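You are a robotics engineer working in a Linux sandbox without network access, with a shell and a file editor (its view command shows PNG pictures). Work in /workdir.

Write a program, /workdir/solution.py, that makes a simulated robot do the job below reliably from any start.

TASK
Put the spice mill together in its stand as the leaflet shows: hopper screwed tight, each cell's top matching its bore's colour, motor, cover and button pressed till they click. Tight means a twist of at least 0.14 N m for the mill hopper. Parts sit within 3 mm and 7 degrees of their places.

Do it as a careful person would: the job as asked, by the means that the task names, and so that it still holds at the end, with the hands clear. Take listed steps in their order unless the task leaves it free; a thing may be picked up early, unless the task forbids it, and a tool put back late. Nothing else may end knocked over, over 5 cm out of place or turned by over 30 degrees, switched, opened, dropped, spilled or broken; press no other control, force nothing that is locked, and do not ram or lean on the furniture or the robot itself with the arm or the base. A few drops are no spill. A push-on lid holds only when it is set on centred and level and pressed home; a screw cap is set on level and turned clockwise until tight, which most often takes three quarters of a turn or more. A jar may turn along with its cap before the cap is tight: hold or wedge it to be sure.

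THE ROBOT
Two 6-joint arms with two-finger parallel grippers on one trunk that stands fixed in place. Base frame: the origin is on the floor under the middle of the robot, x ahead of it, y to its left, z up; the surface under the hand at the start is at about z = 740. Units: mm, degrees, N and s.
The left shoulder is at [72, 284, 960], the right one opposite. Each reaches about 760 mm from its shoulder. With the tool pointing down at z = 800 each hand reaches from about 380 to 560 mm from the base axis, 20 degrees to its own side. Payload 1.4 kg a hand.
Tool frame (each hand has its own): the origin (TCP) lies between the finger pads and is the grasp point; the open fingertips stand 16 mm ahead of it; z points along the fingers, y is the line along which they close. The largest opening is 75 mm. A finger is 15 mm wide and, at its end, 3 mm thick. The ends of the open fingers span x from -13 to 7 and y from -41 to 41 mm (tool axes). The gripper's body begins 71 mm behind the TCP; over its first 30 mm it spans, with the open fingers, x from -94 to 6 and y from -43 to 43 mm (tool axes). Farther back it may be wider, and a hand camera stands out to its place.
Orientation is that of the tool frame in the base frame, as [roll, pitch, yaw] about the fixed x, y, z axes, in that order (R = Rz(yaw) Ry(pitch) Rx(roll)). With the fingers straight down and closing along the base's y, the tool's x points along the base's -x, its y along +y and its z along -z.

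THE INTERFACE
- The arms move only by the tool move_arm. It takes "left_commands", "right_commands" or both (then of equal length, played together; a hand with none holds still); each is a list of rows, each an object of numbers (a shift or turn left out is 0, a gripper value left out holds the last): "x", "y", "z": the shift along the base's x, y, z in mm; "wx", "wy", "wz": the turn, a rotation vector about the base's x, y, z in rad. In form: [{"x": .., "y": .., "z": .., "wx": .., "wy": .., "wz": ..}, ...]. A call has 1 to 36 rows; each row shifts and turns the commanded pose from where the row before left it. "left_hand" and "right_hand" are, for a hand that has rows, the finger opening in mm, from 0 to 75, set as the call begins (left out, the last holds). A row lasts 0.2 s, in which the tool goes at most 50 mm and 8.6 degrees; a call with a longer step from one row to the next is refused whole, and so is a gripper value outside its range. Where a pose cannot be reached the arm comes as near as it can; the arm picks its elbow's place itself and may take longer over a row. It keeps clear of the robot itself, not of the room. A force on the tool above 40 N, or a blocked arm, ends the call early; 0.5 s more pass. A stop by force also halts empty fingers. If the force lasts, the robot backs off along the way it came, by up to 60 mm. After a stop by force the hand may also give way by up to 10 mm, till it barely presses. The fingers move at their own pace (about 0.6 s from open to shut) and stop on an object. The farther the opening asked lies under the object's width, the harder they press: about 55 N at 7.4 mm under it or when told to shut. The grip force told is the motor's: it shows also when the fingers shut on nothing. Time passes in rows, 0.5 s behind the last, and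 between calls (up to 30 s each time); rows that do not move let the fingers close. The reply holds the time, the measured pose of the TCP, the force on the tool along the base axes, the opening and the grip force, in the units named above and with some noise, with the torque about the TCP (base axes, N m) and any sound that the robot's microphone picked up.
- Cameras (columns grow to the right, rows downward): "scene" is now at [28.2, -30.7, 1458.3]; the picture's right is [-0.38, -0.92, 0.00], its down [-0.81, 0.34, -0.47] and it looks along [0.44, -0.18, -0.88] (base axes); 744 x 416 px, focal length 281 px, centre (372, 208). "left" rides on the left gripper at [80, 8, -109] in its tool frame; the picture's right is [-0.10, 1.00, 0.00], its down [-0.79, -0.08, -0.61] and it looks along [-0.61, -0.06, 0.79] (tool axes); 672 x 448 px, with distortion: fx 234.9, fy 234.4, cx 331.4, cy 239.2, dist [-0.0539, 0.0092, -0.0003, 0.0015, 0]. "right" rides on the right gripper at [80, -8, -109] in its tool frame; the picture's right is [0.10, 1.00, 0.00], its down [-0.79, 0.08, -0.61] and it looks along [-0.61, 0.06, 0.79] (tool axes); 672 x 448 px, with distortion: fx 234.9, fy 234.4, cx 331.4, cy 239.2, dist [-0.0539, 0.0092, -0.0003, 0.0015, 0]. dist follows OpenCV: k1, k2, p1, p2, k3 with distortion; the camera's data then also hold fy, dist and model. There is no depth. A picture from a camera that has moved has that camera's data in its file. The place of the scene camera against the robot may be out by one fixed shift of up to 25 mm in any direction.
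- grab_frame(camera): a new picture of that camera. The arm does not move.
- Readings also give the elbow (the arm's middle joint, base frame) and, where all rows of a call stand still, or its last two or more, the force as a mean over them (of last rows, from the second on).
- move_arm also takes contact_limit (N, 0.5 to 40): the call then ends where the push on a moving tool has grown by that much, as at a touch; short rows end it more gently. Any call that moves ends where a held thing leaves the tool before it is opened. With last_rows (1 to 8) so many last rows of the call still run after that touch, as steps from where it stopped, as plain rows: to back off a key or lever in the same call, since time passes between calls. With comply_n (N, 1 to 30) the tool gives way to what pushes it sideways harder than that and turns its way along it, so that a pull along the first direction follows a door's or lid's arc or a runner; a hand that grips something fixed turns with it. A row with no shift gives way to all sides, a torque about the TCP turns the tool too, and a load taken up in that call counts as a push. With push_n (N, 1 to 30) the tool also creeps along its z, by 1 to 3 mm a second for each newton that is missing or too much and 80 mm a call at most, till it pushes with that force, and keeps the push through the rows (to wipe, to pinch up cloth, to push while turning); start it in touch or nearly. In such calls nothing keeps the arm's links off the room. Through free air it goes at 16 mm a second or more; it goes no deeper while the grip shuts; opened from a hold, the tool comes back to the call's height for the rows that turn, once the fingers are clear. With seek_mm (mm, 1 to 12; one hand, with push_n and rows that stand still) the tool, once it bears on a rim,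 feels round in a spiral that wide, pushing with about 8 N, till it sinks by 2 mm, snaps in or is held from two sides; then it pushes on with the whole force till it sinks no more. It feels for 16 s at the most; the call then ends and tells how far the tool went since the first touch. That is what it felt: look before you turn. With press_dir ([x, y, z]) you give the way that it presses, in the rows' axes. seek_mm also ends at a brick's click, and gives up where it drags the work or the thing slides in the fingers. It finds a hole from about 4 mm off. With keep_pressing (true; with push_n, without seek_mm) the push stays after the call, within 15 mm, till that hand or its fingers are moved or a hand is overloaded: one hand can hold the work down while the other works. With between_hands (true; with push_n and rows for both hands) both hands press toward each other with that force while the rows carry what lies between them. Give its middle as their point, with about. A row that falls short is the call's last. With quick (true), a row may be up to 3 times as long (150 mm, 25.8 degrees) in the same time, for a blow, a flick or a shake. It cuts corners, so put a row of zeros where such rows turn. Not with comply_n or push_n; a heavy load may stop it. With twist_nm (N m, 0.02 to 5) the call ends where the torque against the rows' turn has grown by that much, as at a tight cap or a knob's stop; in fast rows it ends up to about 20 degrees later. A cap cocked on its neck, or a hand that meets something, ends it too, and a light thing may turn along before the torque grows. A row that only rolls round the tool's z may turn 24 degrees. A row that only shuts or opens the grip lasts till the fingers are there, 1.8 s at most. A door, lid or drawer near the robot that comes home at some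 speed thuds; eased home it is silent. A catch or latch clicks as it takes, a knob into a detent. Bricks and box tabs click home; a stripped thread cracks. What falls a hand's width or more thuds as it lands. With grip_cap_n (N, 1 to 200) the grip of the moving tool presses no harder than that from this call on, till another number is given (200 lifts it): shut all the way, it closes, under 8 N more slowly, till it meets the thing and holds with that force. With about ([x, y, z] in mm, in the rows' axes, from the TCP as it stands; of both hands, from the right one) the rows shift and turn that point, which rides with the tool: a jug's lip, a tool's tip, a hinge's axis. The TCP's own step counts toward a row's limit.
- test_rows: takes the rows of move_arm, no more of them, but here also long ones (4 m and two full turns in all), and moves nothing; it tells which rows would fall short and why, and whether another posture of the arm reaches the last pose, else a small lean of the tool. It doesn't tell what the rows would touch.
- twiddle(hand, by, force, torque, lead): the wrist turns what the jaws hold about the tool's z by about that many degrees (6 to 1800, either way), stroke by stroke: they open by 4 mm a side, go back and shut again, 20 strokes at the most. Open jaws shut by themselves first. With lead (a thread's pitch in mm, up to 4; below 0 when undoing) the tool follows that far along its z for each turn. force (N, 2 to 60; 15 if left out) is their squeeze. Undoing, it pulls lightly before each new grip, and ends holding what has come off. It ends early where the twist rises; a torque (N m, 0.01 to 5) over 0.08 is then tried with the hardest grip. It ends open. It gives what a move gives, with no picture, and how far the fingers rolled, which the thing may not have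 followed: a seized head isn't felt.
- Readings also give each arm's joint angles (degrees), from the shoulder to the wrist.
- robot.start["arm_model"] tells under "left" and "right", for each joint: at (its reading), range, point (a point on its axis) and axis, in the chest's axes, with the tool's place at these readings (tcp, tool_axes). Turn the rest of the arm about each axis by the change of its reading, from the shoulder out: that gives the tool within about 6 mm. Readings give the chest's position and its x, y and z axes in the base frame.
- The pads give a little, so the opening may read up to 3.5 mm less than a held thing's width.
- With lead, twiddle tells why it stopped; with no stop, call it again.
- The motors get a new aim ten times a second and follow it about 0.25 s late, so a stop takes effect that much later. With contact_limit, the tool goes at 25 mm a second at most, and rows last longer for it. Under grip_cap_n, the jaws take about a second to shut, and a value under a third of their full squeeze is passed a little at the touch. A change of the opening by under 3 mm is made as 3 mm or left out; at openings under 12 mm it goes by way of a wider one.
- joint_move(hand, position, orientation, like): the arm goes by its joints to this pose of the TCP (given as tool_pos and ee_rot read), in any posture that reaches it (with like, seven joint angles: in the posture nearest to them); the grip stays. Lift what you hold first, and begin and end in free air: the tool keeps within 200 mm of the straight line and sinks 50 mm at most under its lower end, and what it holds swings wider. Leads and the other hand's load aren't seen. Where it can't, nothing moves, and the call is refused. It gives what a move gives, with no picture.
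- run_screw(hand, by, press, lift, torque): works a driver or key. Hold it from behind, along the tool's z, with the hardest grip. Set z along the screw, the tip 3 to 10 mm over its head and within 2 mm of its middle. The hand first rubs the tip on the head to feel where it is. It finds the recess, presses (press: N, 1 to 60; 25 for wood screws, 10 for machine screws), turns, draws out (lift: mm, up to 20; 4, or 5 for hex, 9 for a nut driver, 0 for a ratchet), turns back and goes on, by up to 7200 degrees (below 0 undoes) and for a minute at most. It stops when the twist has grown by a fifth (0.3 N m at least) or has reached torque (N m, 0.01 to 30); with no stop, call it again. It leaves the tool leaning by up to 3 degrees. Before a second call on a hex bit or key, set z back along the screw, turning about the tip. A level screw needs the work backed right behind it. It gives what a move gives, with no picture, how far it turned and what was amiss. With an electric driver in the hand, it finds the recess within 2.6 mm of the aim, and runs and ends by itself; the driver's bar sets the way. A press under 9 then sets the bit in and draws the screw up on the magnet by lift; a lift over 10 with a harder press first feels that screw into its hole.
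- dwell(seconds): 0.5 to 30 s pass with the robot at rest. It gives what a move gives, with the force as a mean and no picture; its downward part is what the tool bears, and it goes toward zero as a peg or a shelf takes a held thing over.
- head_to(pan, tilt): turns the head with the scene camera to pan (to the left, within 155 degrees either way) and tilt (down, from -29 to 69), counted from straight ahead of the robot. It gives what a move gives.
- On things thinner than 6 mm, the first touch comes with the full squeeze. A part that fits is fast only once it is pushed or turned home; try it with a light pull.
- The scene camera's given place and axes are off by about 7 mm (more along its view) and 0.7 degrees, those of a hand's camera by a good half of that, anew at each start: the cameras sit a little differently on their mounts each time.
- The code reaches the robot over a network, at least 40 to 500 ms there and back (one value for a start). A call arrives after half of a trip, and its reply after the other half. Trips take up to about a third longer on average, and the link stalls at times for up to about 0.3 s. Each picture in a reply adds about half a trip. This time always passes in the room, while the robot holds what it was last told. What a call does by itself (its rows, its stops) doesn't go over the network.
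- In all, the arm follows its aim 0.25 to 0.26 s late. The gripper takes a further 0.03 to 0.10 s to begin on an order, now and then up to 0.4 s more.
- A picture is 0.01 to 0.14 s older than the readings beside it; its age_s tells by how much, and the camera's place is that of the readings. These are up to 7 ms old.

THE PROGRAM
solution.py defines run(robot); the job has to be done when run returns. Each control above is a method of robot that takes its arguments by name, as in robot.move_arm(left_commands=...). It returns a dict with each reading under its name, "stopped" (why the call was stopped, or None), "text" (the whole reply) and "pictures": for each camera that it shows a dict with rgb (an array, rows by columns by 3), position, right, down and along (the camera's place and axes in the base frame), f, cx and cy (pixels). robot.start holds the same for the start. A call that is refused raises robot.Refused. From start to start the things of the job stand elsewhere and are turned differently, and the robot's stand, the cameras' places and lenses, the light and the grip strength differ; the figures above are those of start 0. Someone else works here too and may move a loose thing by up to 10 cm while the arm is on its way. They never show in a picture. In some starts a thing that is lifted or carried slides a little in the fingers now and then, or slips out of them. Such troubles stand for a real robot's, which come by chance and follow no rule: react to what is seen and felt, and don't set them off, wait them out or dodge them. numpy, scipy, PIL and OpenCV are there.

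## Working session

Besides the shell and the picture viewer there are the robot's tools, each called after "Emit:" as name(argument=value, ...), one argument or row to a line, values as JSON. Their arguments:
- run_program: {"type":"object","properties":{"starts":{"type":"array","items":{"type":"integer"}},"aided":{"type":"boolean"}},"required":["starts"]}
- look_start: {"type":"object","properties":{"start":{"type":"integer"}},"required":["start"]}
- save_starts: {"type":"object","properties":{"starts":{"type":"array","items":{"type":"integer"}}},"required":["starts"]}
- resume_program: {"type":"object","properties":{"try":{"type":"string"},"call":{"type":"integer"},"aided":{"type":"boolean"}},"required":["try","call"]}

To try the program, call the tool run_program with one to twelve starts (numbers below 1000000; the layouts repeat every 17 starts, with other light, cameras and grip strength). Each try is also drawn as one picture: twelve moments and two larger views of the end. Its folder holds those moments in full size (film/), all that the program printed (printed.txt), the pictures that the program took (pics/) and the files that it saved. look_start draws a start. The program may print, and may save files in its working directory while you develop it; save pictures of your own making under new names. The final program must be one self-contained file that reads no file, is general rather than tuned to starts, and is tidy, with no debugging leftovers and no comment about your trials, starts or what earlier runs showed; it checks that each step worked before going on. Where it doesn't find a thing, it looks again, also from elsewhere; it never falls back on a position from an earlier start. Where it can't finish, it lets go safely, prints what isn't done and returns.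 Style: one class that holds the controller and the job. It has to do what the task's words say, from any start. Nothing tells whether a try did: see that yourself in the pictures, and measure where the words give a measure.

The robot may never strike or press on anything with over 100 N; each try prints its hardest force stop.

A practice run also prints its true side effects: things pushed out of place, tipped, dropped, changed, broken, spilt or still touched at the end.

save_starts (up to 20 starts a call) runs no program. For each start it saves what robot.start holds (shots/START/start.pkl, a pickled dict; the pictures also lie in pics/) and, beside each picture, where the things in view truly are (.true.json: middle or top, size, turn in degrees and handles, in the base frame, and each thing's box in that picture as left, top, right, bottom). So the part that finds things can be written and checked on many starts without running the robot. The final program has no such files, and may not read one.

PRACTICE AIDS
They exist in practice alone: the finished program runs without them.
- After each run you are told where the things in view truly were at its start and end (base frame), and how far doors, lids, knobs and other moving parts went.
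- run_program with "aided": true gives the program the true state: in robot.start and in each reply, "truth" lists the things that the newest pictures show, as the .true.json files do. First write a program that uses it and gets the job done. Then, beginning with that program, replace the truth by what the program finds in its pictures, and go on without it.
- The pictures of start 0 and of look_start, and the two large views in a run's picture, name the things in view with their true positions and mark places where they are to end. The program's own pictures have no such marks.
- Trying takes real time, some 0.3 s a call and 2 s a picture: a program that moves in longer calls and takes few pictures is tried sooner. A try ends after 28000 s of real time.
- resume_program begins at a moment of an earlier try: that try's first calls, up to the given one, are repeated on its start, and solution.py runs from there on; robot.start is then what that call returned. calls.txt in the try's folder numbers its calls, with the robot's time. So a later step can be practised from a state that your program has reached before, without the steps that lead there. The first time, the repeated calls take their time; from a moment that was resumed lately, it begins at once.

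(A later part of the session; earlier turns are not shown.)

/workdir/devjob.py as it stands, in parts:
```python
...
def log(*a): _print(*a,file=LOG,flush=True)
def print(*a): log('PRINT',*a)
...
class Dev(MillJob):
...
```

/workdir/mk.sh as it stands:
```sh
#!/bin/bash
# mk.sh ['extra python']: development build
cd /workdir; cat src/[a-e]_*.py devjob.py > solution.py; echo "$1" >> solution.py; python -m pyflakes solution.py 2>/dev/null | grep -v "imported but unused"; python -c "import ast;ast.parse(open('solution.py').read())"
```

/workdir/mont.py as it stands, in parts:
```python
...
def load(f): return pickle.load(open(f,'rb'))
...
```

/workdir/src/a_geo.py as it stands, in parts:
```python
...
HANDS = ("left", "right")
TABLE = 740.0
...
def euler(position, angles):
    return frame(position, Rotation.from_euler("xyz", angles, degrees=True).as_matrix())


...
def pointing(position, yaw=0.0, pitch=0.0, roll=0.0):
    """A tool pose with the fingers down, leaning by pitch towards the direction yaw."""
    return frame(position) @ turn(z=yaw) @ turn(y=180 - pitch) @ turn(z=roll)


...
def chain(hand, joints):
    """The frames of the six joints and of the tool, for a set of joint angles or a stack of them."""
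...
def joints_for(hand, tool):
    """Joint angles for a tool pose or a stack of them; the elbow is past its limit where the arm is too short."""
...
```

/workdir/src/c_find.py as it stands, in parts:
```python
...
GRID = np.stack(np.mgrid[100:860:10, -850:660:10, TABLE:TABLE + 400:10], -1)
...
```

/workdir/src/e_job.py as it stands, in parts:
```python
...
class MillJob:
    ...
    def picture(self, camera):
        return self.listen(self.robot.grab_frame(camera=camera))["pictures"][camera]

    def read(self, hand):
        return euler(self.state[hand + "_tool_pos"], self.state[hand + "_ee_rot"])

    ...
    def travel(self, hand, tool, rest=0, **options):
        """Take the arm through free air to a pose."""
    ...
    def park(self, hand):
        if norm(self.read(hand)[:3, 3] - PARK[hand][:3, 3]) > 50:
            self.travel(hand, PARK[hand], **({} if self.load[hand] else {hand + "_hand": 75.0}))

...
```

```bash
cd /workdir && sed -n 430,840p src/e_job.py
```

```text
    def seat(self, name, height):
        """The pose of a part on the axis of its seat, with its lower end at a height over the table."""
        under = BENEATH[kind(name)][0]
        across = BORES[int(name[-1])] if kind(name) == "cell" else (0, 0)
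        pose = self.things[under] @ shift(*across, height - SEAT[under])
        return pose if end_up(name) > 0 else pose @ shift(z=HEIGHT["cell"]) @ turn(x=180)

    def top(self):
        """The height of the stack over the table."""
        return max(SEAT[kind(name)] + HEIGHT[kind(name)] for name in self.built)

    def strain(self, hand, tools, gap, skip=(), lifts=(), wanted=12):
        """What speaks against each tool pose and the lifted ones; infinite where it can't be taken."""
        cost = (joints_for(hand, tools)[:, 5] / 150) ** 2
        worst, stages = np.zeros(len(tools)), [tools, *lifts]
        for poses in stages:
            joints = joints_for(hand, self.reading(hand, poses))
            spare = np.minimum(joints - LOWEST, HIGHEST - joints).min(1)
            extra = (np.maximum(15 - spare, 0) / 8) ** 2 + (np.maximum(55 - joints[:, 2], 0) / 20) ** 2
            worst = np.maximum(worst, np.where(spare > 3, extra, np.inf))
        cost += worst
        worst = np.zeros(len(tools))
        for poses in stages:
            left = np.isfinite(cost + worst)
            if left.any():
                room = self.clearance(hand, joints_for(hand, poses[left]), hand_balls(gap), skip)
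                extra = np.where(room > 0.5, (np.maximum(wanted - room, 0) / 8) ** 2, np.inf)
                worst[left] = np.maximum(worst[left], extra)
        return cost + worst

    def placings(self, hand, name, place, target):
        """Tool poses that put a part, held as place, on a target in any turn about the vertical, and their costs."""
        centre = frame(middle(name, target))
        tools = np.array([centre @ turn(z=yaw) @ inv(centre) @ target @ inv(place) for yaw in range(0, 360, 10)])
        pitch = np.degrees(np.arctan2(-tools[0, 2, 0], -tools[0, 2, 2]))
        if not -8 < pitch < 76:
            return tools, np.full(len(tools), np.inf)
        rise = 40 if name == "stand" else self.top() + 25 - LET_GO[kind(name)]
        cost = self.strain(hand, tools, WIDTH[kind(name)] + 6, [name], [shift(z=rise) @ tools])
        return tools, cost + ((pitch - 40) / 35) ** 2

    def plan(self, name, target, hands=HANDS):
        """The hand and grasp by which a part is best taken to a target."""
        pose = self.things[name]
        skip = [other for other in self.things
                if other == name or on_rest(name, pose) and on_rest(other, self.things[other])]
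        tools, costs = grasps(name, pose, end_up(name))
        costs += self.random.uniform(0, 0.3, len(costs))
        options = []
        for hand in hands:
            cost = costs + self.strain(hand, tools, OPENING[kind(name)], skip, [backed(tools, 70)])
            options += [(cost[index], hand, index) for index in np.flatnonzero(np.isfinite(cost))]
        best, least = None, np.inf
        for cost, hand, index in sorted(options)[:80]:
            if cost < least:
                cost += min(self.placings(hand, name, inv(tools[index]) @ pose, target)[1].min(), DETOUR)
                if cost < least:
                    best, least = (hand, tools[index]), cost
        if not best:
            self.refute(name, "can't be grasped where it seems to be")
        return best

    def free_spots(self, skip=()):
        """Points on the table before the robot, and the room round each."""
        spots, room = GRID[14:46:2, ::2, 0].reshape(-1, 3), self.room[14:46:2, ::2].ravel()
        for name, pose in self.things.items():
            if name not in skip:
                room = np.minimum(room, distance_to(name, pose, spots + [0, 0, 10]))
        return spots, room

    def work_place(self):
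        """Where both arms work best on the stand: its pose there, or None if it is well where it is."""
        spots, room = self.free_spots(["stand"])
        near, far = np.sort([norm(spots - apply(MIRROR[hand], SHOULDER), axis=1) ** 2 - (SHOULDER[2] - TABLE) ** 2
                             for hand in HANDS], 0) ** 0.5
        cost = ((near - 360) / 30) ** 2 + (np.maximum(far - 430, 0) / 60) ** 2 + (np.maximum(130 - room, 0) / 35) ** 2
        cost += (np.maximum(310 - spots[:, 0], 0) / 25) ** 2 + 100 * (room < 68)
        if "stand" in self.things:
            if cost[norm(spots - self.things["stand"][:3, 3], axis=1).argmin()] < cost.min() + 1.5:
                return None
        return frame(spots[cost.argmin()])

    def watch(self, hand, point, along=None):
        """Bring a hand's camera close to a point, if given along a direction; tells whether there is room."""
        ways = np.array([(yaw, pitch, distance) for yaw in range(0, 360, 10) for pitch in (10, 20, 30, 40, 50)
                         for distance in (70, 90, 120, 160)])
        tools = np.array([pointing(point, yaw, pitch) @ frame(distance * unit(self.mount[hand][:3, 3]))
                          for yaw, pitch, distance in ways])
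        cost = self.strain(hand, tools, 75, wanted=32) + ((ways[:, 1] - 32) / 20) ** 2 + ways[:, 2] / 35
        if along is not None:
            cost += 8 * np.sin(np.radians(ways[:, 0] - heading(along))) ** 2
        for index in np.argsort(cost)[:20]:
            eye = apply(tools[index], self.mount[hand][:3, 3])
            loose = [(kind(name), pose) for name, pose in self.things.items() if name not in self.built + ["stand"]]
            if np.isfinite(cost[index]) and cast(loose, eye, unit(point - eye)[None])[0][0] > norm(point - eye):
                self.travel(hand, tools[index], 3, **{hand + "_hand": 75.0})
                return True
        return False

    # ------------------------------------------------------------ handling

    def take(self, name, target):
        """Pick a part up, if possible so that it can go on to the target; gives the hand."""
        part = kind(name)
        hand, tool = self.plan(name, target)
        self.park(OTHER[hand])
        self.travel(hand, backed(tool, 70), 3, **{hand + "_hand": 75.0})
        self.expect(hand, self.view(hand), [name])
        better = self.plan(name, target, [hand])[1]
        if norm(offset(tool, better)[3:]) > 15 or norm(offset(tool, better)[:3]) > 15:
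            self.travel(hand, backed(better, 70))
        place = inv(better) @ self.things[name]
        self.line(hand, backed(better, 40), rest=3, **{hand + "_hand": float(OPENING[part])})
        self.expect(hand, self.view(hand), [name])
        tool = self.things[name] @ inv(place)
        self.line(hand, backed(tool, 22), rest=1)
        self.line(hand, tool, pace=5, rest=1, contact_limit=12)
        miss = offset(self.actual(hand), tool)[:3]
        if norm(miss) < 6:
            self.settle(hand, shift(z=max(-miss[2], 0)) @ tool, 1.3)
            self.grip(hand, 0)
        if norm(miss) >= 6 or abs(self.gap(hand) + 1 - WIDTH[part]) > 2.5:
            self.grip(hand, OPENING[part])
            self.line(hand, backed(tool, 70))
            self.unsure[name] = SURVEYED
            raise RuntimeError(f"the fingers did not close on the {part}")
        self.load[hand] = name, squeezed(name, inv(self.actual(hand)) @ self.things.pop(name))
        rise = 15 if tool[2, 3] < TABLE + 62 or not self.built else self.top() + 10 - LET_GO[part]
        self.line(hand, shift(z=rise) @ self.actual(hand), pace=6)
        self.line(hand, backed(self.actual(hand), 45), rest=3)
        self.check_load(hand, self.view(hand))
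        return hand

    def let_go(self, hand, pose=None):
        """Open the fingers and draw back from the part, which stays at a pose or where it is held."""
        name = self.load[hand][0]
        self.things[name], self.load[hand] = self.held(hand) if pose is None else pose, None
        self.unsure[name] = np.array([5, 5, 0.5, 0.3, 0.3, 5])
        self.grip(hand, min(WIDTH[kind(name)] + (8 if kind(name) == "cell" else 18), 75))
        self.line(hand, backed(self.actual(hand), 20), pace=6)
        self.line(hand, backed(self.actual(hand), 50), rest=3, **{hand + "_hand": 75.0})

    def set_down(self, hand, tool):
        """Put the held part on the table, where the tool is at a pose."""
        name = self.load[hand][0]
        self.travel(hand, shift(z=40) @ tool)
        self.line(hand, shift(z=8) @ tool, rest=1)
        for _ in range(3):
            self.lower(hand, self.actual(hand)[2, 3] - tool[2, 3] + 7)
            if self.actual(hand)[2, 3] < tool[2, 3] + 4:
                break
        pose = tool @ self.load[hand][1]
        self.let_go(hand, shift(*(middle(name, self.held(hand)) - middle(name, pose))[:2]) @ pose)

    def set_aside(self, hand):
        """Put the held part on a free spot from which it can be taken to its seat."""
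        name, place = self.load[hand]
        part, sign = kind(name), end_up(name)
        upright = np.degrees(np.arctan2(-place[0, 2] * sign, -place[2, 2] * sign))
        spots, room = self.free_spots()
        roomy = room > max(HEIGHT[part] / 2, RADIUS[part]) + 20
        best, least = None, np.inf
        for tilt, penalty in ((0, 10 * (part == "cell")), (90, 1), (-90, 1), (180, 20)):
            pitch = (upright + tilt + 180) % 360 - 180
            if not -48 < pitch < 62 or not roomy.any():
                continue
            tool = pointing((0, 0, 0), 0, pitch)
            depth = apply(tool @ place, rims(name))[:, 2].min()
            tool = shift(*-middle(name, tool @ place)[:2], -depth) @ tool
            chosen = self.random.choice(np.flatnonzero(roomy), 1500)
            moves = np.array([frame(spots[index]) @ turn(z=self.random.uniform(0, 360)) for index in chosen])
            usable = slack(hand, moves @ tool) > 10
            chosen, moves = chosen[usable], moves[usable]
            cost = penalty + (np.maximum(90 - room[chosen], 0) / 40) ** 2
            cost += norm(moves[:, :2, 3] - self.actual(hand)[:2, 3], axis=1) / 300
            cost += self.strain(hand, moves @ tool, OPENING[part], lifts=[shift(z=45) @ moves @ tool])
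            if abs(tilt) == 90 and len(cost):
                pose = shift(z=TABLE) @ tool @ place
                again = grasp(name, pose, grip_height(name, sign), heading(sign * pose[:3, 2]), -30)
                again = moves @ shift(z=-TABLE) @ again
                cost += np.minimum(np.min([self.strain(taker, again, OPENING[part], lifts=[backed(again, 70)])
                                           + 0.5 * (taker != hand) for taker in HANDS], 0), 20)
            if len(cost) and cost.min() < least:
                best, least = moves[cost.argmin()] @ tool, cost.min()
        if best is None:
            raise RuntimeError(f"no place to set the {part} down")
        self.set_down(hand, best)

    def fetch(self, name, target):
        """Get a part into a hand so that it can go to a target; gives the hand and its pose there."""
        for _ in range(4):
            if name in self.lost:
                self.find(name)
            hand = next((hand for hand, load in self.load.items() if load), None) or self.take(name, target)
            self.park(OTHER[hand])
            tools, costs = self.placings(hand, name, self.load[hand][1], target)
            if costs.min() < DETOUR + 3:
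                return hand, tools[costs.argmin()]
            self.set_aside(hand)
        raise RuntimeError(f"the {kind(name)} can't be held as it has to be")

    def aligned(self, hand, pose):
        """The tool pose nearest to the present one that brings the held part to a pose, in any spin."""
        name, held = self.load[hand][0], self.held(hand)
        end = lower_end(name, held)
        return moved(self.actual(hand), np.r_[lower_end(name, pose) - end, swing(held[:3, 2], pose[:3, 2])], end)

    def hover(self, hand, height):
        """Bring the held part over its seat, with its lower end at a height."""
        now, tool = self.actual(hand), self.aligned(hand, self.seat(self.load[hand][0], height))
        rise = tool[2, 3] - now[2, 3]
        if abs(rise) > 4:
            self.line(hand, shift(z=rise) @ now if rise > 0 else shift(z=-rise) @ tool, tool, pace=5)
        else:
            self.line(hand, tool, pace=5)
        self.settle(hand, tool, 0.5)

    def insert(self, name):
        """Set a part on its seat; gives the hands whose cameras then look at it."""
        part = kind(name)
        hand, tool = self.fetch(name, self.seat(name, LET_GO[part]))
        self.travel(hand, shift(z=self.top() + 25 - LET_GO[part]) @ tool, 3)
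        view = self.view(hand)
        self.expect(hand, view, BENEATH[part])
        self.check_load(hand, view)
        height = max(self.top(), MOUTH[part]) + 6
        self.hover(hand, height)
        eyes = [hand]
        if self.watch(OTHER[hand], lower_end(name, self.seat(name, MOUTH[part])), self.actual(hand)[:3, 1]):
            eyes.insert(0, OTHER[hand])
        for attempt in range(12):
            self.compare(hand, eyes)
            mouth = self.seat(name, MOUTH[part])
            miss = lower_end(name, self.held(hand)) - lower_end(name, mouth)
            tilt = angle(self.held(hand)[:3, 2], mouth[:3, 2])
            if miss[2] < 9 and norm(miss[:2]) < PLAY[part] + 0.08 * attempt and tilt < 2.5:
                needed, self.clicked = MOUTH[part] + miss[2] - LET_GO[part], False
                if self.sink(hand, needed, 0 if part == "cell" else 4) > needed - min(3, (needed - miss[2]) / 2):
                    break
            if norm(miss[:2]) < 2.5:
                height = MOUTH[part] + 4
            self.hover(hand, height)
        else:
            self.hover(hand, self.top() + 25)
            raise RuntimeError(f"the {part} does not go into its seat")
        pose = self.seat(name, SEAT[part] if part == "cell" else LET_GO[part])
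        if part == "motor":
            pose = pose @ turn(z=heading((inv(pose) @ self.held(hand))[:3, 0]))
        self.let_go(hand, pose)
        self.built.append(name)
        return eyes

    def sink(self, hand, depth, beyond):
        """Lower the held part by a depth, and on till a touch by up to beyond; tells how far it went."""
        gone = 0
        for _ in range(4):
            step = self.lower(hand, depth + beyond - gone)
            gone += step
            if gone > depth - 2 or step < 1.5:
                break
        return gone

    def standing_out(self, hand, name):
        """Look at a part on the stack: how far it stands above its place, or None if it is not seen in line."""
        view = self.view(hand)
        self.expect(hand, view, [other for other in self.built if other != name])
        guess = self.things[name]
        pose, match, _ = fit(view, [(kind(name), np.eye(4))], guess, np.diag([0.7, 0.7, 5, 1.5, 1.5, 3]) ** 2,
                             self.bodies([name]))
        if match < MATCH or angle(pose[:3, 2], guess[:3, 2]) > 4:
            return None
        return lower_end(name, pose)[2] - lower_end(name, self.seat(name, SEAT[kind(name)]))[2]

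    def check_seat(self, name, eyes):
        """Make sure that a part that was let go sits in its seat; else it counts as loose again."""
        part = kind(name)
        allowed = 2.5 + (0 if part == "cell" else LET_GO[part] - SEAT[part])
        for hand in eyes:
            proud = self.standing_out(hand, name)
            if proud is not None and proud < allowed:
                return
        self.built.remove(name)
        self.unsure[name] = ASKEW
        raise RuntimeError(f"the {part} does not sit in its seat")

    # ------------------------------------------------------------ fastening

    def press(self, name):
        """Press a part down with the fingertips, harder and harder till it clicks."""
        part = kind(name)
        for hand in HANDS:
            if norm(self.read(hand)[:2, 3] - self.things["stand"][:2, 3]) < 250:
                self.park(hand)

        def poses(hand):
            spot = lower_end(name, self.things[name]) + [0, 0, BULK[part]]
            return np.array([pointing(spot, bearing(hand, spot), pitch) @ shift(z=-16) for pitch in range(2, 23, 4)])

        costs = {hand: self.strain(hand, poses(hand), 0, self.built, [shift(z=25) @ poses(hand)]) + np.arange(6) ** 2 / 3
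                 for hand in HANDS}
        hand = min(HANDS, key=lambda hand: costs[hand].min())
        choice = costs[hand].argmin()
        self.travel(hand, shift(z=25) @ poses(hand)[choice], 3)
        self.expect(hand, self.view(hand), self.built)
        self.line(hand, shift(z=14) @ poses(hand)[choice], rest=2, **{hand + "_hand": 22.0 if part == "cover" else 0.0})
        self.line(hand, shift(z=5) @ poses(hand)[choice], rest=1)
        self.lower(hand, 12)
        for push in (6, 12, 18, 24, 30):
            if not self.clicked:
                self.play(hand, [], 5, push_n=push, press_dir=[0, 0, -1])
        self.play(hand, [], 3, push_n=1, press_dir=[0, 0, -1])
        self.line(hand, shift(z=40) @ self.actual(hand), pace=6)
        self.grip(hand, 75)
        if not self.clicked:
            raise RuntimeError(f"the {part} did not click")
        self.things[name] = shift(z=SEAT[part] - LET_GO[part]) @ self.things[name]

    def screw(self):
        """Turn the hopper clockwise, pressing it down so that the foot stays, till the twist tells it is tight."""
        for hand in HANDS:
            self.park(hand)

        def at(hand, yaw, height=76):
            spot = self.things["foot"][:3, 3] + [0, 0, height - SEAT["foot"]]
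            return pointing(spot, bearing(hand, spot) + yaw)

        hand = min(HANDS, key=lambda hand: self.strain(
            hand, np.array([at(hand, yaw) for yaw in (-90, -45, 0, 45, 90)]), 75, self.built).max())
        self.travel(hand, at(hand, 0, 130), 3)
        self.expect(hand, self.view(hand), ["stand", "foot"])
        self.line(hand, at(hand, 90, 125), at(hand, 90, 100), rest=1)
        tight = False
        for stroke in range(9):
            self.line(hand, at(hand, 90), pace=6, rest=1)
            self.line(hand, at(hand, 90), rest=1)
            self.grip(hand, 0)
            start = self.read(hand)
            turns = [self.reading(hand, at(hand, 90 - 7.5 * row)) for row in range(25)]
            turns = [frame(start[:3, 3] - turns[0][:3, 3]) @ pose for pose in turns[1:]]
            stopped = self.play(hand, turns, push_n=12 if stroke < 5 else 18, twist_nm=TIGHT)
            tight = "torque grew" in (stopped or "")
            if tight:
                self.play(hand, [self.read(hand) @ turn(z=2 * row) for row in range(1, 6)], 3, push_n=16)
            self.play(hand, [], 4, push_n=1)
            self.grip(hand, 72)
            if tight:
                break
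        self.line(hand, shift(z=55) @ self.actual(hand), rest=1)
        if not tight:
            raise RuntimeError("the hopper does not come tight")
        self.things["hopper"] = self.seat("hopper", SEAT["hopper"])
        self.watch(hand, middle("hopper", self.things["hopper"]))
        proud = self.standing_out(hand, "hopper")
        if proud is None or proud > 2.5:
            raise RuntimeError("the hopper is not screwed home")

    # ------------------------------------------------------------ the steps

    def study(self, hand):
        """Measure the stand with a hand's camera."""
        self.park(OTHER[hand])
        if self.watch(hand, middle("stand", self.things["stand"]) + [0, 0, 25]):
            self.expect(hand, self.view(hand), ["stand"])

    def place_stand(self):
        """Bring the stand to where both arms can work on it, and have each arm's camera measure it."""
        if "stand" in self.sightings:
            self.unsure["stand"] = SURVEYED * [2.2, 2.2, 1, 1, 1, 1]
            self.study("left" if self.things["stand"][1, 3] > 0 else "right")
        target = self.work_place()
        if target is not None:
            hand, tool = self.fetch("stand", target)
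            self.set_down(hand, tool)
            self.expect(hand, self.view(hand), ["stand"])
        for hand in HANDS:
            self.study(hand)
        self.built.append("stand")

    def do(self, name):
        if "stand" in self.lost:
            self.find("stand")
        elif name not in [*self.lost, *self.built] and not any(self.load.values()):
            self.survey(name)
        if name == "stand":
            return self.place_stand()
        if name not in self.built:
            self.check_seat(name, self.insert(name))
        if name == "hopper":
            self.screw()
        elif name in CLICKS and not self.clicked:
            self.press(name)

    def run(self):
        for index, name in enumerate(STEPS):
            for _ in range(8):
                try:
                    self.do(name)
                    break
                except (RuntimeError, self.robot.Refused) as trouble:
                    print(f"{name}: {trouble}")
            else:
                print("Not done:", ", ".join(STEPS[index:]))
                break
        for hand in HANDS:
            self.park(hand)
```

```bash
cd /workdir && ls runs | tail -12; ls runs/035_start5 | head -30; cat ls.sh lq.sh lg.sh; grep -n "leant" -r runs/035_start*/log.txt | cut -c1-400
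```

```text
032_start4
032_start5
033_start10
034_start10
035_start0
035_start1
035_start2
035_start3
035_start4
035_start5
035_start6
035_start7
calls.txt
film
film.png
log.txt
p001.pkl
p002.pkl
p003.pkl
p004.pkl
p005.pkl
p006.pkl
p007.pkl
p009.pkl
p010.pkl
p011.pkl
p012.pkl
p013.pkl
p014.pkl
p015.pkl
p016.pkl
p017.pkl
p019.pkl
p020.pkl
p021.pkl
p022.pkl
p023.pkl
p024.pkl
p025.pkl
p026.pkl
p027.pkl
p029.pkl
#!/bin/bash
python /workdir/ls.py "$@" | awk '{k=$0; gsub(/[0-9]+/,"",k); if (k==p && /!/) {n++} else {if(n) print "   (x" n " more)"; n=0; if (length) print}; p=k}'
#!/bin/bash
# lq.sh run [width]: the log without the calls
d=$(ls -d /workdir/runs/$1* | tail -1); grep -vE '^#' $d/log.txt | sed -E "s/ +/ /g; s/\[ /[/g; s/\. /  /g; s/\.\]/]/g; s/'//g; s/ +/ /g" | cut -c1-${2:-220}
#!/bin/bash
# lg.sh run from to [width]: the whole log between two calls
d=$(ls -d /workdir/runs/$1* | tail -1); awk -v a=$2 -v b=$3 '/^#/{n=substr($1,2)+0} n>=a&&n<=b' $d/log.txt | sed -E "s/ +/ /g; s/\[ /[/g; s/\.0([] ])/\1/g; s/\. /  /g; s/\.\]/]/g; s/'//g; s/ +/ /g" | cut -c1-${4:-220}
runs/035_start5/log.txt:470:#319 t630  left=3 [307.0 89.5 775.3] [-179.7 -16.6 51.4] F[-0.7 -0.3 2.1] T[-0.1 0.01 0.03] g30.0/0.0 the left forearm leant on something, up to 8 N
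runs/035_start5/log.txt:471:#320 t632  left=7 contact_limit=12 [322.2 73.4 768.8] [175.8 -15.5 51.9] F[-2.6 4.2 2.2] T[-0.22 -0.23 -0.48] g29.3/0.0 the left forearm leant on something, up to 36 N hardest press of base, trunk or arm so far: 35 N stopped in row 7 (left hand): CONTACT
runs/035_start5/log.txt:472:#321 t633  left=1 left_hand=30.0 [322.2 73.4 768.8] [175.8 -15.5 51.9] F[-3.12 5.1 2.52] T[-0.28 -0.2 -0.46] g29.3/0.1 the left forearm leant on something, up to 16 N hardest press of base, trunk or arm so far: 35 N
runs/035_start5/log.txt:473:#322 t635  left=5 [295.0 98.7 814.6] [-175.5 -18.3 50.6] F[0.0 -0.2 -0.2] T[0.0 -0.05 0.0] g30.0/0.0 the left forearm leant on something, up to 16 N hardest press of base, trunk or arm so far: 35 N
```

```bash
cd /workdir && for i in 0 1 5 6 7; do echo == $i; ./ls.sh 035_start$i | sed -E 's/ proud / p/g; s/ t0//g'|cut -c1-220 | head -24; done
```

```text
== 0
== 035_start0
stand_0: R20
foot_27: R38 c2 sink-9 c2 sink-0 p-0.1/0.82 z770
cone_68: R20 c2 sink-1 p0.4/0.70 z793
hopper_97: R30 R20 c3 sink+0 p4.7/0.82 z809 p1.0/0.62 z804
motor_170: R20 #185 <play<travel<insert> ! the motor slipped out of the fingers
motor_185: D[motor] R20 c1 sink-5 c1 sink-1 p1.3/0.78 z847
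cell0_230: R0 R-30 R-20 c4 sink+0 p-0.4/0.76 z870
cell1_292: R0 R-30 c3 sink+1 p0.0/0.84 z870
cell2_349: R0 R-20 c5 sink-1 p-2.7/0.76 z866 t180
cell3_408: D[cell3] #411 <refute<plan<plan<take<fetch<insert> ! the cell cant be grasped where it seems to be
cell3_411: D[cell3] d[cell3] #431 <find<fetch<insert> ! the cell is nowhere to be seen
   (x5 more)
cell3_536: D[cell3] d[cell3] #557 <find<fetch<insert> ! the cell is nowhere to be seen ! cell3, cover, button
END real 1554 cpu 471
== 1
== 035_start1
stand_0: D[hopper] L20
foot_28: D[hopper] L45 L38 L20 c2 sink-1 p0.2/0.76 z770
cone_78: D[hopper] L20 c2 sink-1 p0.4/0.66 z793
hopper_109: D[hopper] d[hopper] d[] R30 #123 <refute<expect<take<fetch<insert> ! the hopper is not where it was
hopper_123: D[hopper] d[] d[hopper] #146 <find<fetch<insert> ! the hopper is nowhere to be seen
   (x5 more)
hopper_261: D[hopper] d[] d[hopper] #284 <find<fetch<insert> ! the hopper is nowhere to be seen ! hopper, motor, cell0, cell1, cell2, cell3, cover, button
END real 898 cpu 278
== 5
== 035_start5
stand_0: L20
foot_28: D[hopper] L38 c2 sink-0 p0.1/0.78 z770
cone_56: D[hopper] R38 c2 sink-1 p1.0/0.78 z793
hopper_85: D[hopper] R20 c2 sink-0 p4.8/0.75 z809 p-0.1/0.54 z804
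motor_152: L30 c3 sink-1 p1.5/0.71 z847
cell0_198: L0 L-30 L-20 c2 sink-1 p0.4/0.66 z870
cell1_241: L10 L-30 L-20 c3 sink-1 p0.3/0.68 z870
cell2_295: L10 L-20 #322 <take<fetch<insert> ! the fingers did not close on the cell
cell2_322: L-20 L-30 c2 sink+1 p-2.4/0.75 z866 t180
cell3_352: R0 R10 R-30 c3 sink-1 p-3.2/0.82 z866 t180
cover_404: R-20 c3 sink-33 c3 sink-33 c1 sink-32 c1 sink-32 c1 sink-32 c1 sink-31 c1 sink-33 c1 sink-32 #514 <insert> ! the cover does not go into its seat
cover_514: c2 sink-34 c1 sink-32 c3 sink-33 c1 sink-32 c1 sink-32 c1 sink-33 c1 sink-32 c1 sink-34 c1 sink-32 #597 <insert> ! the cover does not go into its seat
cover_597: c3 sink-32 c1 sink-34 c1 sink-32 c1 sink-32 c1 sink-33 c1 sink-32 c1 sink-32 c1 sink-33 c1 sink-32 c1 sink-32 #692 <insert> ! the cover does not go into its seat
cover_692: c2 sink-33 c1 sink-32 c1 sink-33 c1 sink-33 c1 sink-34 c1 sink-32 c1 sink-32 c1 sink-31 c1 sink-32 c1 sink-33 c1 sink-32 #797 <insert> ! the cover does not go into its seat
cover_797: c2 sink-33 c3 sink-31 c2 sink-32 c1 sink-31 c1 sink-32 c1 sink-33 c1 sink-33 c1 sink-33 #885 <insert> ! the cover does not go into its seat
cover_885: c2 sink-34 c1 sink-34 c1 sink-33 c1 sink-33 c1 sink-33 c1 sink-33 c1 sink-32 c1 sink-33 c1 sink-32 c1 sink-32 c1 sink-31 #985 <insert> ! the cover does not go into its seat
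cover_985: c2 sink-32 c1 sink-34 c1 sink-32 c2 sink-33 c1 sink-32 c1 sink-32 c1 sink-34 c1 sink-34 c1 sink-32 c1 sink-33 #1095 <insert> ! the cover does not go into its seat
cover_1095: c3 sink-34 c1 sink-32 c1 sink-33 c1 sink-32 c1 sink-33 c1 sink-32 c1 sink-34 c1 sink-33 c1 sink-32 c1 sink-32 #1187 <insert> ! the cover does not go into its seat ! cover, button
END real 3019 cpu 160
== 6
== 035_start6
stand_0: D[cover] L20
foot_29: D[cover] L30 c2 sink-1 p0.2/0.80 z770
cone_58: D[cover] L38 L30 c2 sink-1 p0.6/0.71 z793
hopper_88: D[cover] L30 c2 sink+1 p4.5/0.61 z809 p0.7/0.73 z804
motor_157: D[cover] R20 c2 sink+0 p1.9/0.65 z847
cell0_197: D[cover] L10 L-30 #223 <take<fetch<insert> ! the fingers did not close on the cell
cell0_223: D[cover] L-30 L-20 c3 sink+0 p0.3/0.74 z870
cell1_258: D[cover] L0 L10 L-30 c4 sink-0 p-0.0/0.77 z870
cell2_320: D[cover] L10 L0 L-20 L-30 c5 sink-2 p-4.0/0.76 z866 t180
cell3_385: D[cover] L10 L-30 c4 sink+1 p-3.3/0.91 z866 t180
cover_446: D[cover] d[] #454 <refute<plan<plan<take<fetch<insert> ! the cover cant be grasped where it seems to be
cover_454: D[cover] d[] d[cover] #475 <find<fetch<insert> ! the cover is nowhere to be seen
   (x1 more)
cover_496: D[cover] d[] L55 #504 <refute<expect<take<fetch<insert> ! the cover is not where it was
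cover_504: D[cover] d[] d[cover] #525 <find<fetch<insert> ! the cover is nowhere to be seen
cover_525: D[cover] d[] L-20 L20 #534 <refute<expect<take<fetch<insert> ! the cover is not where it was
   (x1 more)
cover_543: D[cover] d[] L-20 L20 #552 <refute<expect<take<fetch<insert> ! the cover is not where it was ! cover, button
END real 1360 cpu 373
== 7
== 035_start7
stand_0: R20
foot_28: D[cell3,hopper] L20 c1 sink+0 p0.2/0.72 z770
cone_53: D[cell3,hopper] L30 c1 sink-0 p0.3/0.63 z793
hopper_78: D[cell3,hopper] D[cell3] R20 #83 <refute<expect<take<fetch<insert> ! the hopper is not where it was
hopper_83: D[cell3,hopper] d[cell3] R20 #89 <refute<expect<take<fetch<insert> ! the hopper is not where it was
hopper_89: D[cell3,hopper] d[cell3,hopper] #112 <find<fetch<insert> ! the hopper is nowhere to be seen
   (x2 more)
hopper_158: D[cell3,hopper] d[cell3,hopper] d[cell3] R0 #170 <refute<expect<take<fetch<insert> ! the hopper is not where it was
hopper_170: D[cell3,hopper] d[cell3,hopper] #191 <find<fetch<insert> ! the hopper is nowhere to be seen
hopper_191: D[cell3,hopper] d[cell3,hopper] #212 <find<fetch<insert> ! the hopper is nowhere to be seen ! hopper, motor, cell0, cell1, cell2, cell3, cover, button
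END real 749 cpu 234
```

```bash
cd /workdir && ./lg.sh 035_start5 310 323 260; cat dev.py | head -60; tail -5 runs/035_start5/printed.txt; ls runs/035_start5/film; ./lg.sh 035_start5 425 440 250
```

```text
#310 t612 left=4 [318.7 110.1 767.1] [178.3 6.4 -128.8] F[0.5 -0.4 -0.1] T[0.02 0.06 0] g12.7/52.0
#311 t615 left=13 contact_limit=4 [318.3 110.5 755.9] [178.3 6.3 -128.7] F[-0.9 -0.7 1.1] T[0.06 -0.01 -0.01] g12.7/52.1 stopped in row 10 (left hand): CONTACT
#312 t616 left=1 left_hand=22 [318.3 110.7 755.9] [178.3 6.6 -128.8] F[0.13 0 0.29] T[-0.01 0.01 0.02] g21.8/0.1
#313 t617 left=4 [316.6 109.4 774.1] [178.3 6.6 -129] F[0.4 0.6 0.2] T[-0.03 0 0.04] g21.8/0.0
#314 t619 left=7 left_hand=75 [314.8 107.3 824.5] [178.4 6.9 -128.7] F[0.04 0.16 -0.39] T[-0.05 -0.04 0] g74.6/0.1
 plan cell2 left pitch -20 yaw -128 0.0s
#315 t626 left=30 left_hand=75 [298.3 88.2 822.6] [-176.9 -17.2 51] F[-0.89 1.29 0.33] T[-0.07 0.01 -0.02] g74.6/0.0
#316 grab left pic 85
 locate left [cell2] m 0.88 moved [-2 1.6 -0 ] axis [35.2 45.2 -0 ] truth [318 108 747] t90 y-40 est-truth [0.6 2.8 -0 ] err [1.1 -4.8 4.4 0.3 -3.7 0.4]
 plan cell2 left pitch -20 yaw -128 0.0s
#317 t629 left=6 left_hand=30 [301.7 91.7 793.3] [-177.5 -17.2 50.8] F[-0.45 -0.03 0.35] T[0.02 0 0.03] g30.0/0.0
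#318 grab left pic 86
 locate left [cell2] m 0.84 moved [0.3 0.3 -0.2] axis [35.1 45.3 -0 ] truth [318 108 747] t90 y-40 est-truth [0.9 3.2 -0.2] err [0.9 -5.1 5.8 0.3 -3.7 0.4]
#319 t630 left=3 [307 89.5 775.3] [-179.7 -16.6 51.4] F[-0.7 -0.3 2.1] T[-0.1 0.01 0.03] g30.0/0 the left forearm leant on something, up to 8 N
#320 t632 left=7 contact_limit=12 [322.2 73.4 768.8] [175.8 -15.5 51.9] F[-2.6 4.2 2.2] T[-0.22 -0.23 -0.48] g29.3/0 the left forearm leant on something, up to 36 N hardest press of base, trunk or arm so far: 35 N stopped in row 7 (left hand): CONTACT
#321 t633 left=1 left_hand=30 [322.2 73.4 768.8] [175.8 -15.5 51.9] F[-3.12 5.1 2.52] T[-0.28 -0.2 -0.46] g29.3/0.1 the left forearm leant on something, up to 16 N hardest press of base, trunk or arm so far: 35 N
#322 t635 left=5 [295 98.7 814.6] [-175.5 -18.3 50.6] F[0 -0.2 -0.2] T[0 -0.05 0] g30.0/0 the left forearm leant on something, up to 16 N hardest press of base, trunk or arm so far: 35 N
 AT take < fetch < insert
PRINT cell2: the fingers did not close on the cell
STEP cell2_322 real 600 cpu 63
#323 t642 left=30 left_hand=75 [136 537.1 1016.6] [-179.8 -2.2 -105.7] F[0 0.9 -0.1] T[0.03 0 -0.03] g74.9/0 hardest press of base, trunk or arm so far: 35 N
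import pickle,glob,sys,time,json,os
for _f in sorted(glob.glob('/workdir/src/*.py')): exec(compile(open(_f).read(),_f,'exec'))
from mont import mont,load
np.set_printoptions(precision=2,suppress=True,linewidth=200)
NAMES={'mill stand':'stand','mill foot':'foot','grinding cone':'cone','mill hopper':'hopper','motor unit':'motor','battery cell':'cell','mill cover':'cover','mill button':'button'}
def true_pose(t):
    n=NAMES[t['name']]; c=np.array(t['centre'])
    if 45<t['tilt']<135:
        a=t['yaw']+(90 if n=='cell' else 180); return frame(c)@turn(z=a)@turn(y=90)@shift(z=-HEIGHT[n]/2)
    return frame(c)@turn(z=t['yaw']+(45 if n=='motor' else 0))@turn(y=180*(t['tilt']>90))@shift(z=-HEIGHT[n]/2)
def rundir(run): return sorted(glob.glob(f'/workdir/runs/{run}*'))[-1]
def pview(run,k):
    d=load(rundir(run)+'/p%03d.pkl'%k); d['pic']['rgb']=cv2.imdecode(d['pic']['rgb'],1); v=make_view(d['pic'],d['pose']); v.blind=np.unpackbits(d['blind']).reshape(v.blind.shape); return v,d
def zoom(v,bodies,point,k=8,size=(600,600),others=(),dots=True,gamma=.8):
    c=project(v,np.array(point,float)); w,h=size
    M=np.array([[k,0,w/2-k*c[0]],[0,k,h/2-k*c[1]]]); a=cv2.warpAffine(np.clip(255*(np.maximum(v.rgb[:,:,::-1],0)/255.)**gamma,0,255).astype(np.uint8),M,size,flags=cv2.INTER_CUBIC)
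    if dots and bodies:
        P,U,N,S=visible_edges(v,bodies,others)
        for u,s in zip(U,S): cv2.circle(a,tuple(((M@np.r_[u,1])*16).astype(int).tolist()),18,(0,255,255) if s.any() else (255,255,0),-1,cv2.LINE_AA,4)
    return a[::-1,::-1].copy() if v.lens.any() else a
built 9
00_0s.png
01_85s.png
02_141s.png
03_271s.png
04_505s.png
05_701s.png
06_835s.png
07_1152s.png
08_1570s.png
09_2044s.png
10_2272s.png
11_2532s.png
#425 t828 right=1 [293.4 -51.9 952.4] [178.8 69.8 -161.3] F[-0.2 0.2 -0.6] T[-0.01 0.01 -0.01] g50.2/52.1 hardest press of base, trunk or arm so far: 35 N
#426 t829 right=1 [292.1 -50.9 951.7] [179.3 69.9 -161] F[-0.2 -0.1 -0.7] T[0.02 0 0.02] g50.2/51.6 hardest press of base, trunk or arm so far: 35 N
#427 t835 left=26 left_hand=75 [287.2 40.4 894.7] [-175.3 40.2 102.5] F[0.68 -0.86 0.19] T[0 0.01 0.02] g74.9/0.1 hardest press of base, trunk or arm so far: 35 N
#428 grab left pic 117
 locate left [motor] m 0.68 moved [-0.6 1.6 0.1] axis [-0.2 -0.2 57.3] truth [298 -48 846] t0 y66 est-truth [3.9 0.3 -0.6] err [2.5 -3.4 1.7 1.3 -3.2 1 ]
#429 grab right pic 118
 locate right [motor] m 0.68 moved [0.3 -0.8 -0.1] axis [-0.1 -0.2 57.3] truth [298 -48 846] t0 y66 est-truth [4.2 -0.6 -0.6] err [1.3 -1 -0.9 -0.2 -0.4 1.2]
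 COMPARE cover miss [-2.9 -1.3 25.7] tilt [-0.4 0.1 -0 ] load change [-2 -0.4 0.9] m [68 64 67 87] relerr [0.1 -0.2 -0.3] true tilt 0
#430 t837 right=1 [294.4 -50.7 952.7] [177.9 70.1 -162.4] F[-0.4 0.3 -0.8] T[-0.02 -0.01 -0.04] g50.2/52.7 hardest press of base, trunk or arm so far: 35 N
#431 t838 right=1 [294.9 -49.8 951.8] [177.7 70.1 -162.6] F[0.9 -0.1 -0.8] T[0.02 0.04 0.03] g50.2/51.8 hardest press of base, trunk or arm so far: 35 N
#432 grab left pic 119
 locate left [motor] m 0.69 moved [-0.3 0.8 0.1] axis [-0.1 -0.2 57.3] truth [298 -48 846] t0 y66 est-truth [4 0.3 -0.6] err [2.6 -3.7 1.5 1.3 -3.3 1 ]
#433 grab right pic 120
 locate right [motor] m 0.67 moved [0.7 -1 -0 ] axis [-0.1 -0.3 57.3] truth [298 -48 846] t0 y66 est-truth [4.7 -0.7 -0.6] err [1 -0.5 -0.8 -0.3 -0.4 1.3]
 COMPARE cover miss [-0.8 1.2 25.5] tilt [0.1 -0.2 -0 ] load change [-0.3 0.8 -0.2] m [68 61 67 86] relerr [-1 -0.2 -0.5] true tilt 1
#434 t841 right=6 [296.2 -50.3 930.5] [177.5 70.1 -162.8] F[-0.1 -0.3 0.6] T[-0.01 -0.03 0] g50.2/52.4 hardest press of base, trunk or arm so far: 35 N
#435 t842 right=1 [296.3 -51.7 929.4] [178.3 69.8 -162.2] F[-0.7 0.2 -1.1] T[-0.01 0.02 -0.02] g50.2/52.1 hardest press of base, trunk or arm so far: 35 N
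#436 t843 right=1 [295.3 -50.6 930.2] [178.2 69.9 -161.9] F[0.7 -0.8 -0.6] T[0.01 0 0.02] g50.2/51.6 hardest press of base, trunk or arm so far: 35 N
#437 t844 right=1 [296.3 -50.9 930.4] [178.1 69.9 -162] F[0.3 -0.1 -0.9] T[0 -0.02 0] g50.2/52.3 hardest press of base, trunk or arm so far: 35 N
#438 grab left pic 121
 locate left [motor] m 0.64 moved [-0.6 1.1 0.1] axis [-0 -0.3 57.3] truth [298 -48 846] t0 y66 est-truth [4.1 0.4 -0.5] err [2.8 -4.1 1.3 1.3 -3.3 1 ]
#439 grab right pic 122
 locate right [motor] m 0.64 moved [0.6 -0.9 -0 ] axis [0 -0.2 57.3] truth [298 -48 846] t0 y66 est-truth [4.7 -0.5 -0.5] err [0.7 -0.3 -0.7 -0.2 -0.5 1.4]
 COMPARE cover miss [0.2 -0.2 4.8] tilt [-0.1 0.1 0 ] load change [-0.2 0.2 0.7] m [64 61 64 72] relerr [-0.8 -0.3 -0.2] true tilt 0
#440 t853 right=36 contact_limit=4 [296.4 -51.5 913.1] [177.6 69.7 -162.4] F[-0.8 -0.4 0.8] T[-0.01 -0.01 -0.02] g50.2/52.1 hardest press of base, trunk or arm so far: 35 N
```

```bash
cd /workdir && cat > tmp/f1.py <<'E'
exec(open('dev.py').read())
for hand,p,r in (('left',[301.7,91.7,793.3],[-177.5,-17.2,50.8]),('left',[307,89.5,775.3],[-179.7,-16.6,51.4]),('left',[322.2,73.4,768.8],[175.8,-15.5,51.9]),('right',[296.4,-51.5,913.1],[177.6,69.7,-162.4]),('right',[296.3,-50.9,930.4],[178.1,69.9,-162])):
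    j=joints_for(hand,euler(p,r)); print(hand,j); print(chain(hand,j)[:,:3,3].round())
E
python tmp/f1.py; sed -n 440,446p runs/035_start5/calls.txt | cut -c1-300; ./lg.sh 035_start5 440 445 250; python - <<'E'
import pickle
d=pickle.load(open('/workdir/shots/5/start.pkl','rb')); print(d.keys()); print(d['arm_model']['right'])
E
```

```text
left [ 56.21  33.   112.84  41.8  105.65 -71.56]
[[  60.  300.  960.]
 [  71.  283.  960.]
 [ 151.  164. 1181.]
 [ 255.    8. 1012.]
 [ 250.   16.  939.]
 [ 255.   26.  905.]
 [ 302.   92.  793.]]
left [ 55.71  34.92 114.59  35.8  105.75 -72.12]
[[  60.  300.  960.]
 [  71.  283.  960.]
 [ 156.  159. 1176.]
 [ 256.   13.  996.]
 [ 252.   19.  922.]
 [ 258.   27.  888.]
 [ 307.   89.  775.]]
left [ 55.28  36.18 113.84  30.5  106.04 -73.32]
[[  60.  300.  960.]
 [  71.  284.  960.]
 [ 160.  155. 1173.]
 [ 259.   12.  991.]
 [ 259.   13.  917.]
 [ 267.   18.  883.]
 [ 322.   73.  769.]]
right [ 62.33  -9.21 157.08 -31.37 129.03  18.32]
[[  60. -300.  960.]
 [  69. -282.  960.]
 [  50. -320. 1221.]
 [ 134. -159. 1045.]
 [ 165. -101. 1012.]
 [ 196.  -89. 1000.]
 [ 296.  -51.  913.]]
right [ 62.57 -12.96 154.79 -25.43 129.43  18.19]
[[  60. -300.  960.]
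 [  69. -282.  960.]
 [  42. -335. 1217.]
 [ 133. -159. 1062.]
 [ 164. -100. 1029.]
 [ 195.  -88. 1017.]
 [ 296.  -51.  930.]]
440 852.9 s move_arm
441 853.9 s move_arm
442 859.8 s move_arm
443 861.4 s move_arm
444 862.2 s move_arm
445 862.4 s grab_frame
446 863.0 s grab_frame
#440 t853 right=36 contact_limit=4 [296.4 -51.5 913.1] [177.6 69.7 -162.4] F[-0.8 -0.4 0.8] T[-0.01 -0.01 -0.02] g50.2/52.1 hardest press of base, trunk or arm so far: 35 N
#441 t854 right=2 contact_limit=4 [296.3 -51.5 913.1] [177.6 69.7 -162.4] F[0.2 0.8 -0.1] T[-0.02 0.02 0] g50.2/51.8 hardest press of base, trunk or arm so far: 35 N
#442 t860 right=26 contact_limit=4 [296.3 -51.5 913] [177.6 69.7 -162.4] F[-0.8 0 -0.5] T[0.02 0.03 0] g50.2/51.6 hardest press of base, trunk or arm so far: 35 N
 SINK needed 50.8 gone 17.4
#443 t861 right=5 [296.4 -50.2 928.7] [177.4 70 -162.7] F[-0.2 0.2 -0.1] T[0.01 0 0.02] g50.2/51.4 hardest press of base, trunk or arm so far: 35 N
#444 t862 right=1 [296.1 -50.5 930.2] [177 70.2 -163] F[0.1 0.6 0] T[0.01 0.01 -0.01] g50.2/52.3 hardest press of base, trunk or arm so far: 35 N
#445 grab left pic 123
 locate left [motor] m 0.66 moved [-0.5 0.9 0 ] axis [-0 -0.2 57.3] truth [298 -48 846] t0 y66 est-truth [4.2 0.3 -0.5] err [3 -4.3 1.3 1.4 -3.3 0.9]
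dict_keys(['stopped', 'text', 'time_s', 'left_tool_pos', 'left_ee_rot', 'left_ft_force', 'left_torque', 'left_finger_gap', 'left_grip_force', 'left_joint angles', 'left_elbow', 'right_tool_pos', 'right_ee_rot', 'right_ft_force', 'right_torque', 'right_finger_gap', 'right_grip_force', 'right_joint angles', 'right_elbow', 'chest position', 'chest axes', 'head pan, tilt', 'pictures', 'arm_model'])
{'at': [-22.04, 5.78, 0.0, 103.23, 70.85, 90.47, -21.77], 'range': [[-148.0, 173.0], [-88.0, 118.0], [0.0, 0.0], [2.0, 175.0], [-88.0, 88.0], [2.0, 178.0], [-118.0, 118.0]], 'point': [[60.0, -300.0, -40.9], [78.5, -307.5, 0.0], [78.5, -307.5, 0.0], [103.2, -317.5, 262.7], [336.0, -411.7, 239.6], [372.8, -426.6, 165.7], [336.1, -412.1, 130.3]], 'axis': [[0.0, 0.0, 1.0], [0.3753, 0.9269, 0.0], [0.0, 0.0, 0.0], [0.3753, 0.9269, 0.0], [0.3753, 0.9269, 0.0], [-0.9269, 0.3753, -0.0025], [-0.0007, -0.0085, -1.0]], 'slides': [False, False, False, False, False, False, False], 'tcp': [292.0, -413.0, -0.7], 'tool_axes': [[-1.0, 0.0048, 0.0007], [0.0048, 1.0, -0.0085], [-0.0007, -0.0085, -1.0]]}
```

```bash
cd /workdir && cat > tmp/e2.py <<'E'
KEEP=True
def go(s):
    for h in HANDS: s.park(h)
    s.space=GRID[...,2]-TABLE-60
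    def test(hand,dz=-5,n=24):
        o=s.robot.r.test_rows(**{hand+'_commands':[dict(z=dz)]*n}); log('TEST',o['text'][:700], [k for k in o])
    s.travel('right',euler([296.4,-51.5,980],[177.6,69.7,-162.4]))
    test('right')
    s.picture('scene')
    s.travel('left',euler([287.2,40.4,894.7],[-175.3,40.2,102.5]))
    test('right')
    s.picture('scene'); s.picture('left')
    s.park('right')
    s.travel('left',euler([307,89.5,875.3],[-179.7,-16.6,51.4]))
    s.picture('scene')
    s.travel('right',pointing((400,-200,900),100,70))
    s.picture('right')
    s.travel('right',pointing((480,-130,900),130,70))
    s.picture('right')
Dev.run=go
E
./mk.sh "$(cat tmp/e2.py)"
```

```text
(no output)
```

Emit:
run_program(
  starts=[5],
  aided=true,
)

```text
start 5: the program ran to its end; ended at 34 s after 16 calls; force stops 0; side effects: none; picture: runs/036_start5/film.png
truly, at the start (base frame, mm): mill stand middle [533.0, 283.0, 751.0], turned 14.0 degrees; mill foot middle [638.0, 102.0, 762.0], turned 137.0 degrees; grinding cone middle [597.0, -10.0, 773.0], turned -45.0 degrees; battery cell middle [451.0, 83.0, 755.0], turned -105.0 degrees; battery cell middle [443.0, 50.0, 755.0], turned -105.0 degrees; battery cell middle [434.0, 17.0, 755.0], turned -105.0 degrees; battery cell middle [425.0, -16.0, 755.0], turned -105.0 degrees; mill hopper middle [308.0, 130.0, 760.0], turned -58.0 degrees; motor unit middle [547.0, 66.0, 769.0], turned 69.0 degrees; mill cover middle [586.0, -189.0, 765.0], turned 92.0 degrees; mill button middle [490.0, 162.0, 747.0], turned -164.0 degrees; drive spindle middle [500.0, -433.0, 777.0], turned -90.0 degrees; cell rest middle [438.0, 34.0, 747.0], turned -105.0 degrees; paddle knob middle [500.0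, -500.0, 748.0], turned 180.0 degrees; whipping paddle middle [530.0, -335.0, 769.0], turned -75.0 degrees; food pusher middle [500.0, -569.0, 767.0], turned -90.0 degrees
truly, at the end (base frame, mm): mill stand middle [533.0, 283.0, 751.0], turned 14.0 degrees; mill foot middle [638.0, 102.0, 762.0], turned 137.0 degrees; grinding cone middle [597.0, -10.0, 773.0], turned -45.0 degrees; battery cell middle [451.0, 83.0, 755.0], turned -105.0 degrees; battery cell middle [443.0, 50.0, 755.0], turned -105.0 degrees; battery cell middle [434.0, 17.0, 755.0], turned -105.0 degrees; battery cell middle [425.0, -16.0, 755.0], turned -105.0 degrees; mill hopper middle [308.0, 130.0, 760.0], turned -58.0 degrees; motor unit middle [547.0, 66.0, 769.0], turned 69.0 degrees; mill cover middle [586.0, -189.0, 765.0], turned 92.0 degrees; mill button middle [490.0, 162.0, 747.0], turned -164.0 degrees; cell rest middle [438.0, 34.0, 747.0], turned -105.0 degrees; whipping paddle middle [530.0, -335.0, 769.0], turned -75.0 degrees; drive spindle middle [500.0, -433.0, 777.0], turned -90.0 degrees; paddle knob middle [500.0, -500.0, 748.0], turned 180.0 degrees; processor lid middle [700.0, -315.0, 765.0], turned 180.0 degrees
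built 0
```

```bash
cd /workdir && cat runs/036_start5/log.txt | cut -c1-900; ls runs/036_start5/pics runs/036_start5/film
```

```text
#1 t4  left=15 left_hand=75.0 [130.1 539.7 1019.7] [179.8 0.1 -104.6] F[-1.5 1.5 0.5] T[-0.01 -0.01 0.04] g74.9/0.2
#2 t7  right=11 right_hand=75.0 [131.1 -539.8 1018.8] [-179.8 0.1 105.6] F[0.0 0.5 0.1] T[0.01 0.0 -0.01] g74.9/0.0
#3 t12  right=23 [295.2 -51.3 979.8] [177.4 69.4 -162.2] F[0.9 -0.4 -0.6] T[0.01 0.01 0.04] g74.9/0.2
TEST right hand would fall short: row 15, 16, 17, 18, 19, 20, 21, 22, 23, 24 (row 15: the arm would meet the robot's body; short by 5.0 mm and 0.0 degrees; no clear posture reaches the last pose from here; it does with the tool turned by [-14.0, 18.0, -19.0] degrees about the base axes) ['stopped', 'text', 'right hand would fall short', 'truth', 'pictures']
#4 grab scene pic 0
#5 t18  left=23 [287.3 41.8 894.2] [-175.3 39.7 102.6] F[0.1 0.3 0.6] T[0.01 0.02 0.03] g74.9/0.1
TEST right hand would fall short: row 15, 16, 17, 18, 19, 20, 21, 22, 23, 24 (row 15: the arm would meet the robot's body; short by 5.0 mm and 0.0 degrees; no clear posture reaches the last pose from here; it does with the tool turned by [-10.0, 28.0, 1.0] degrees about the base axes) ['stopped', 'text', 'right hand would fall short', 'truth', 'pictures']
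#6 grab scene pic 1
#7 grab left pic 2
#8 t24  right=23 right_hand=75.0 [130.6 -540.5 1021.5] [-179.7 0.3 104.2] F[-0.8 1.0 -0.2] T[-0.04 0.0 -0.03] g74.9/0.1
#9 t27  left=11 [306.0 88.9 875.7] [-179.5 -15.8 51.5] F[-1.1 1.1 0.5] T[-0.02 0.01 0.05] g74.9/0.0
#10 grab scene pic 3
#11 t32  right=27 [394.5 -247.3 905.6] [159.6 62.2 -106.0] F[-1.1 0.6 0.8] T[0.02 0.01 0.01] g74.9/0.0
#12 grab right pic 4
#13 t34  right=16 [399.7 -243.6 907.8] [161.9 62.2 -103.2] F[0.1 1.3 1.1] T[-0.03 0.03 -0.01] g74.9/0.2
#14 grab right pic 5
END real 21 cpu 1
runs/036_start5/film:
00_0s.png
01_7s.png
02_12s.png
03_12s.png
04_13s.png
05_18s.png
06_18s.png
07_24s.png
08_27s.png
09_27s.png
10_32s.png
11_34s.png

runs/036_start5/pics:
000_left.json
000_left.png
000_right.json
000_right.png
000_scene.json
000_scene.png
007_scene.json
007_scene.png
011_scene.json
011_scene.png
012_left.json
012_left.png
016_scene.json
016_scene.png
019_right.json
019_right.png
021_right.json
021_right.png
```

```bash
cd /workdir && python - <<'E'
import cv2,numpy as np
d='runs/036_start5/'
a=[cv2.imread(d+'film/'+f) for f in ('03_12s.png','06_18s.png','09_27s.png','11_34s.png')]
print(a[0].shape)
cv2.imwrite('tmp/a.png',np.vstack([np.hstack(a[:2]),np.hstack(a[2:])]))
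b=[cv2.resize(cv2.imread(d+'pics/'+f),(900,540)) for f in ('007_scene.png','016_scene.png','019_right.png','012_left.png')]
cv2.imwrite('tmp/b.png',np.vstack([np.hstack(b[:2]),np.hstack(b[2:])]))
E
```

```text
(400, 640, 3)
```

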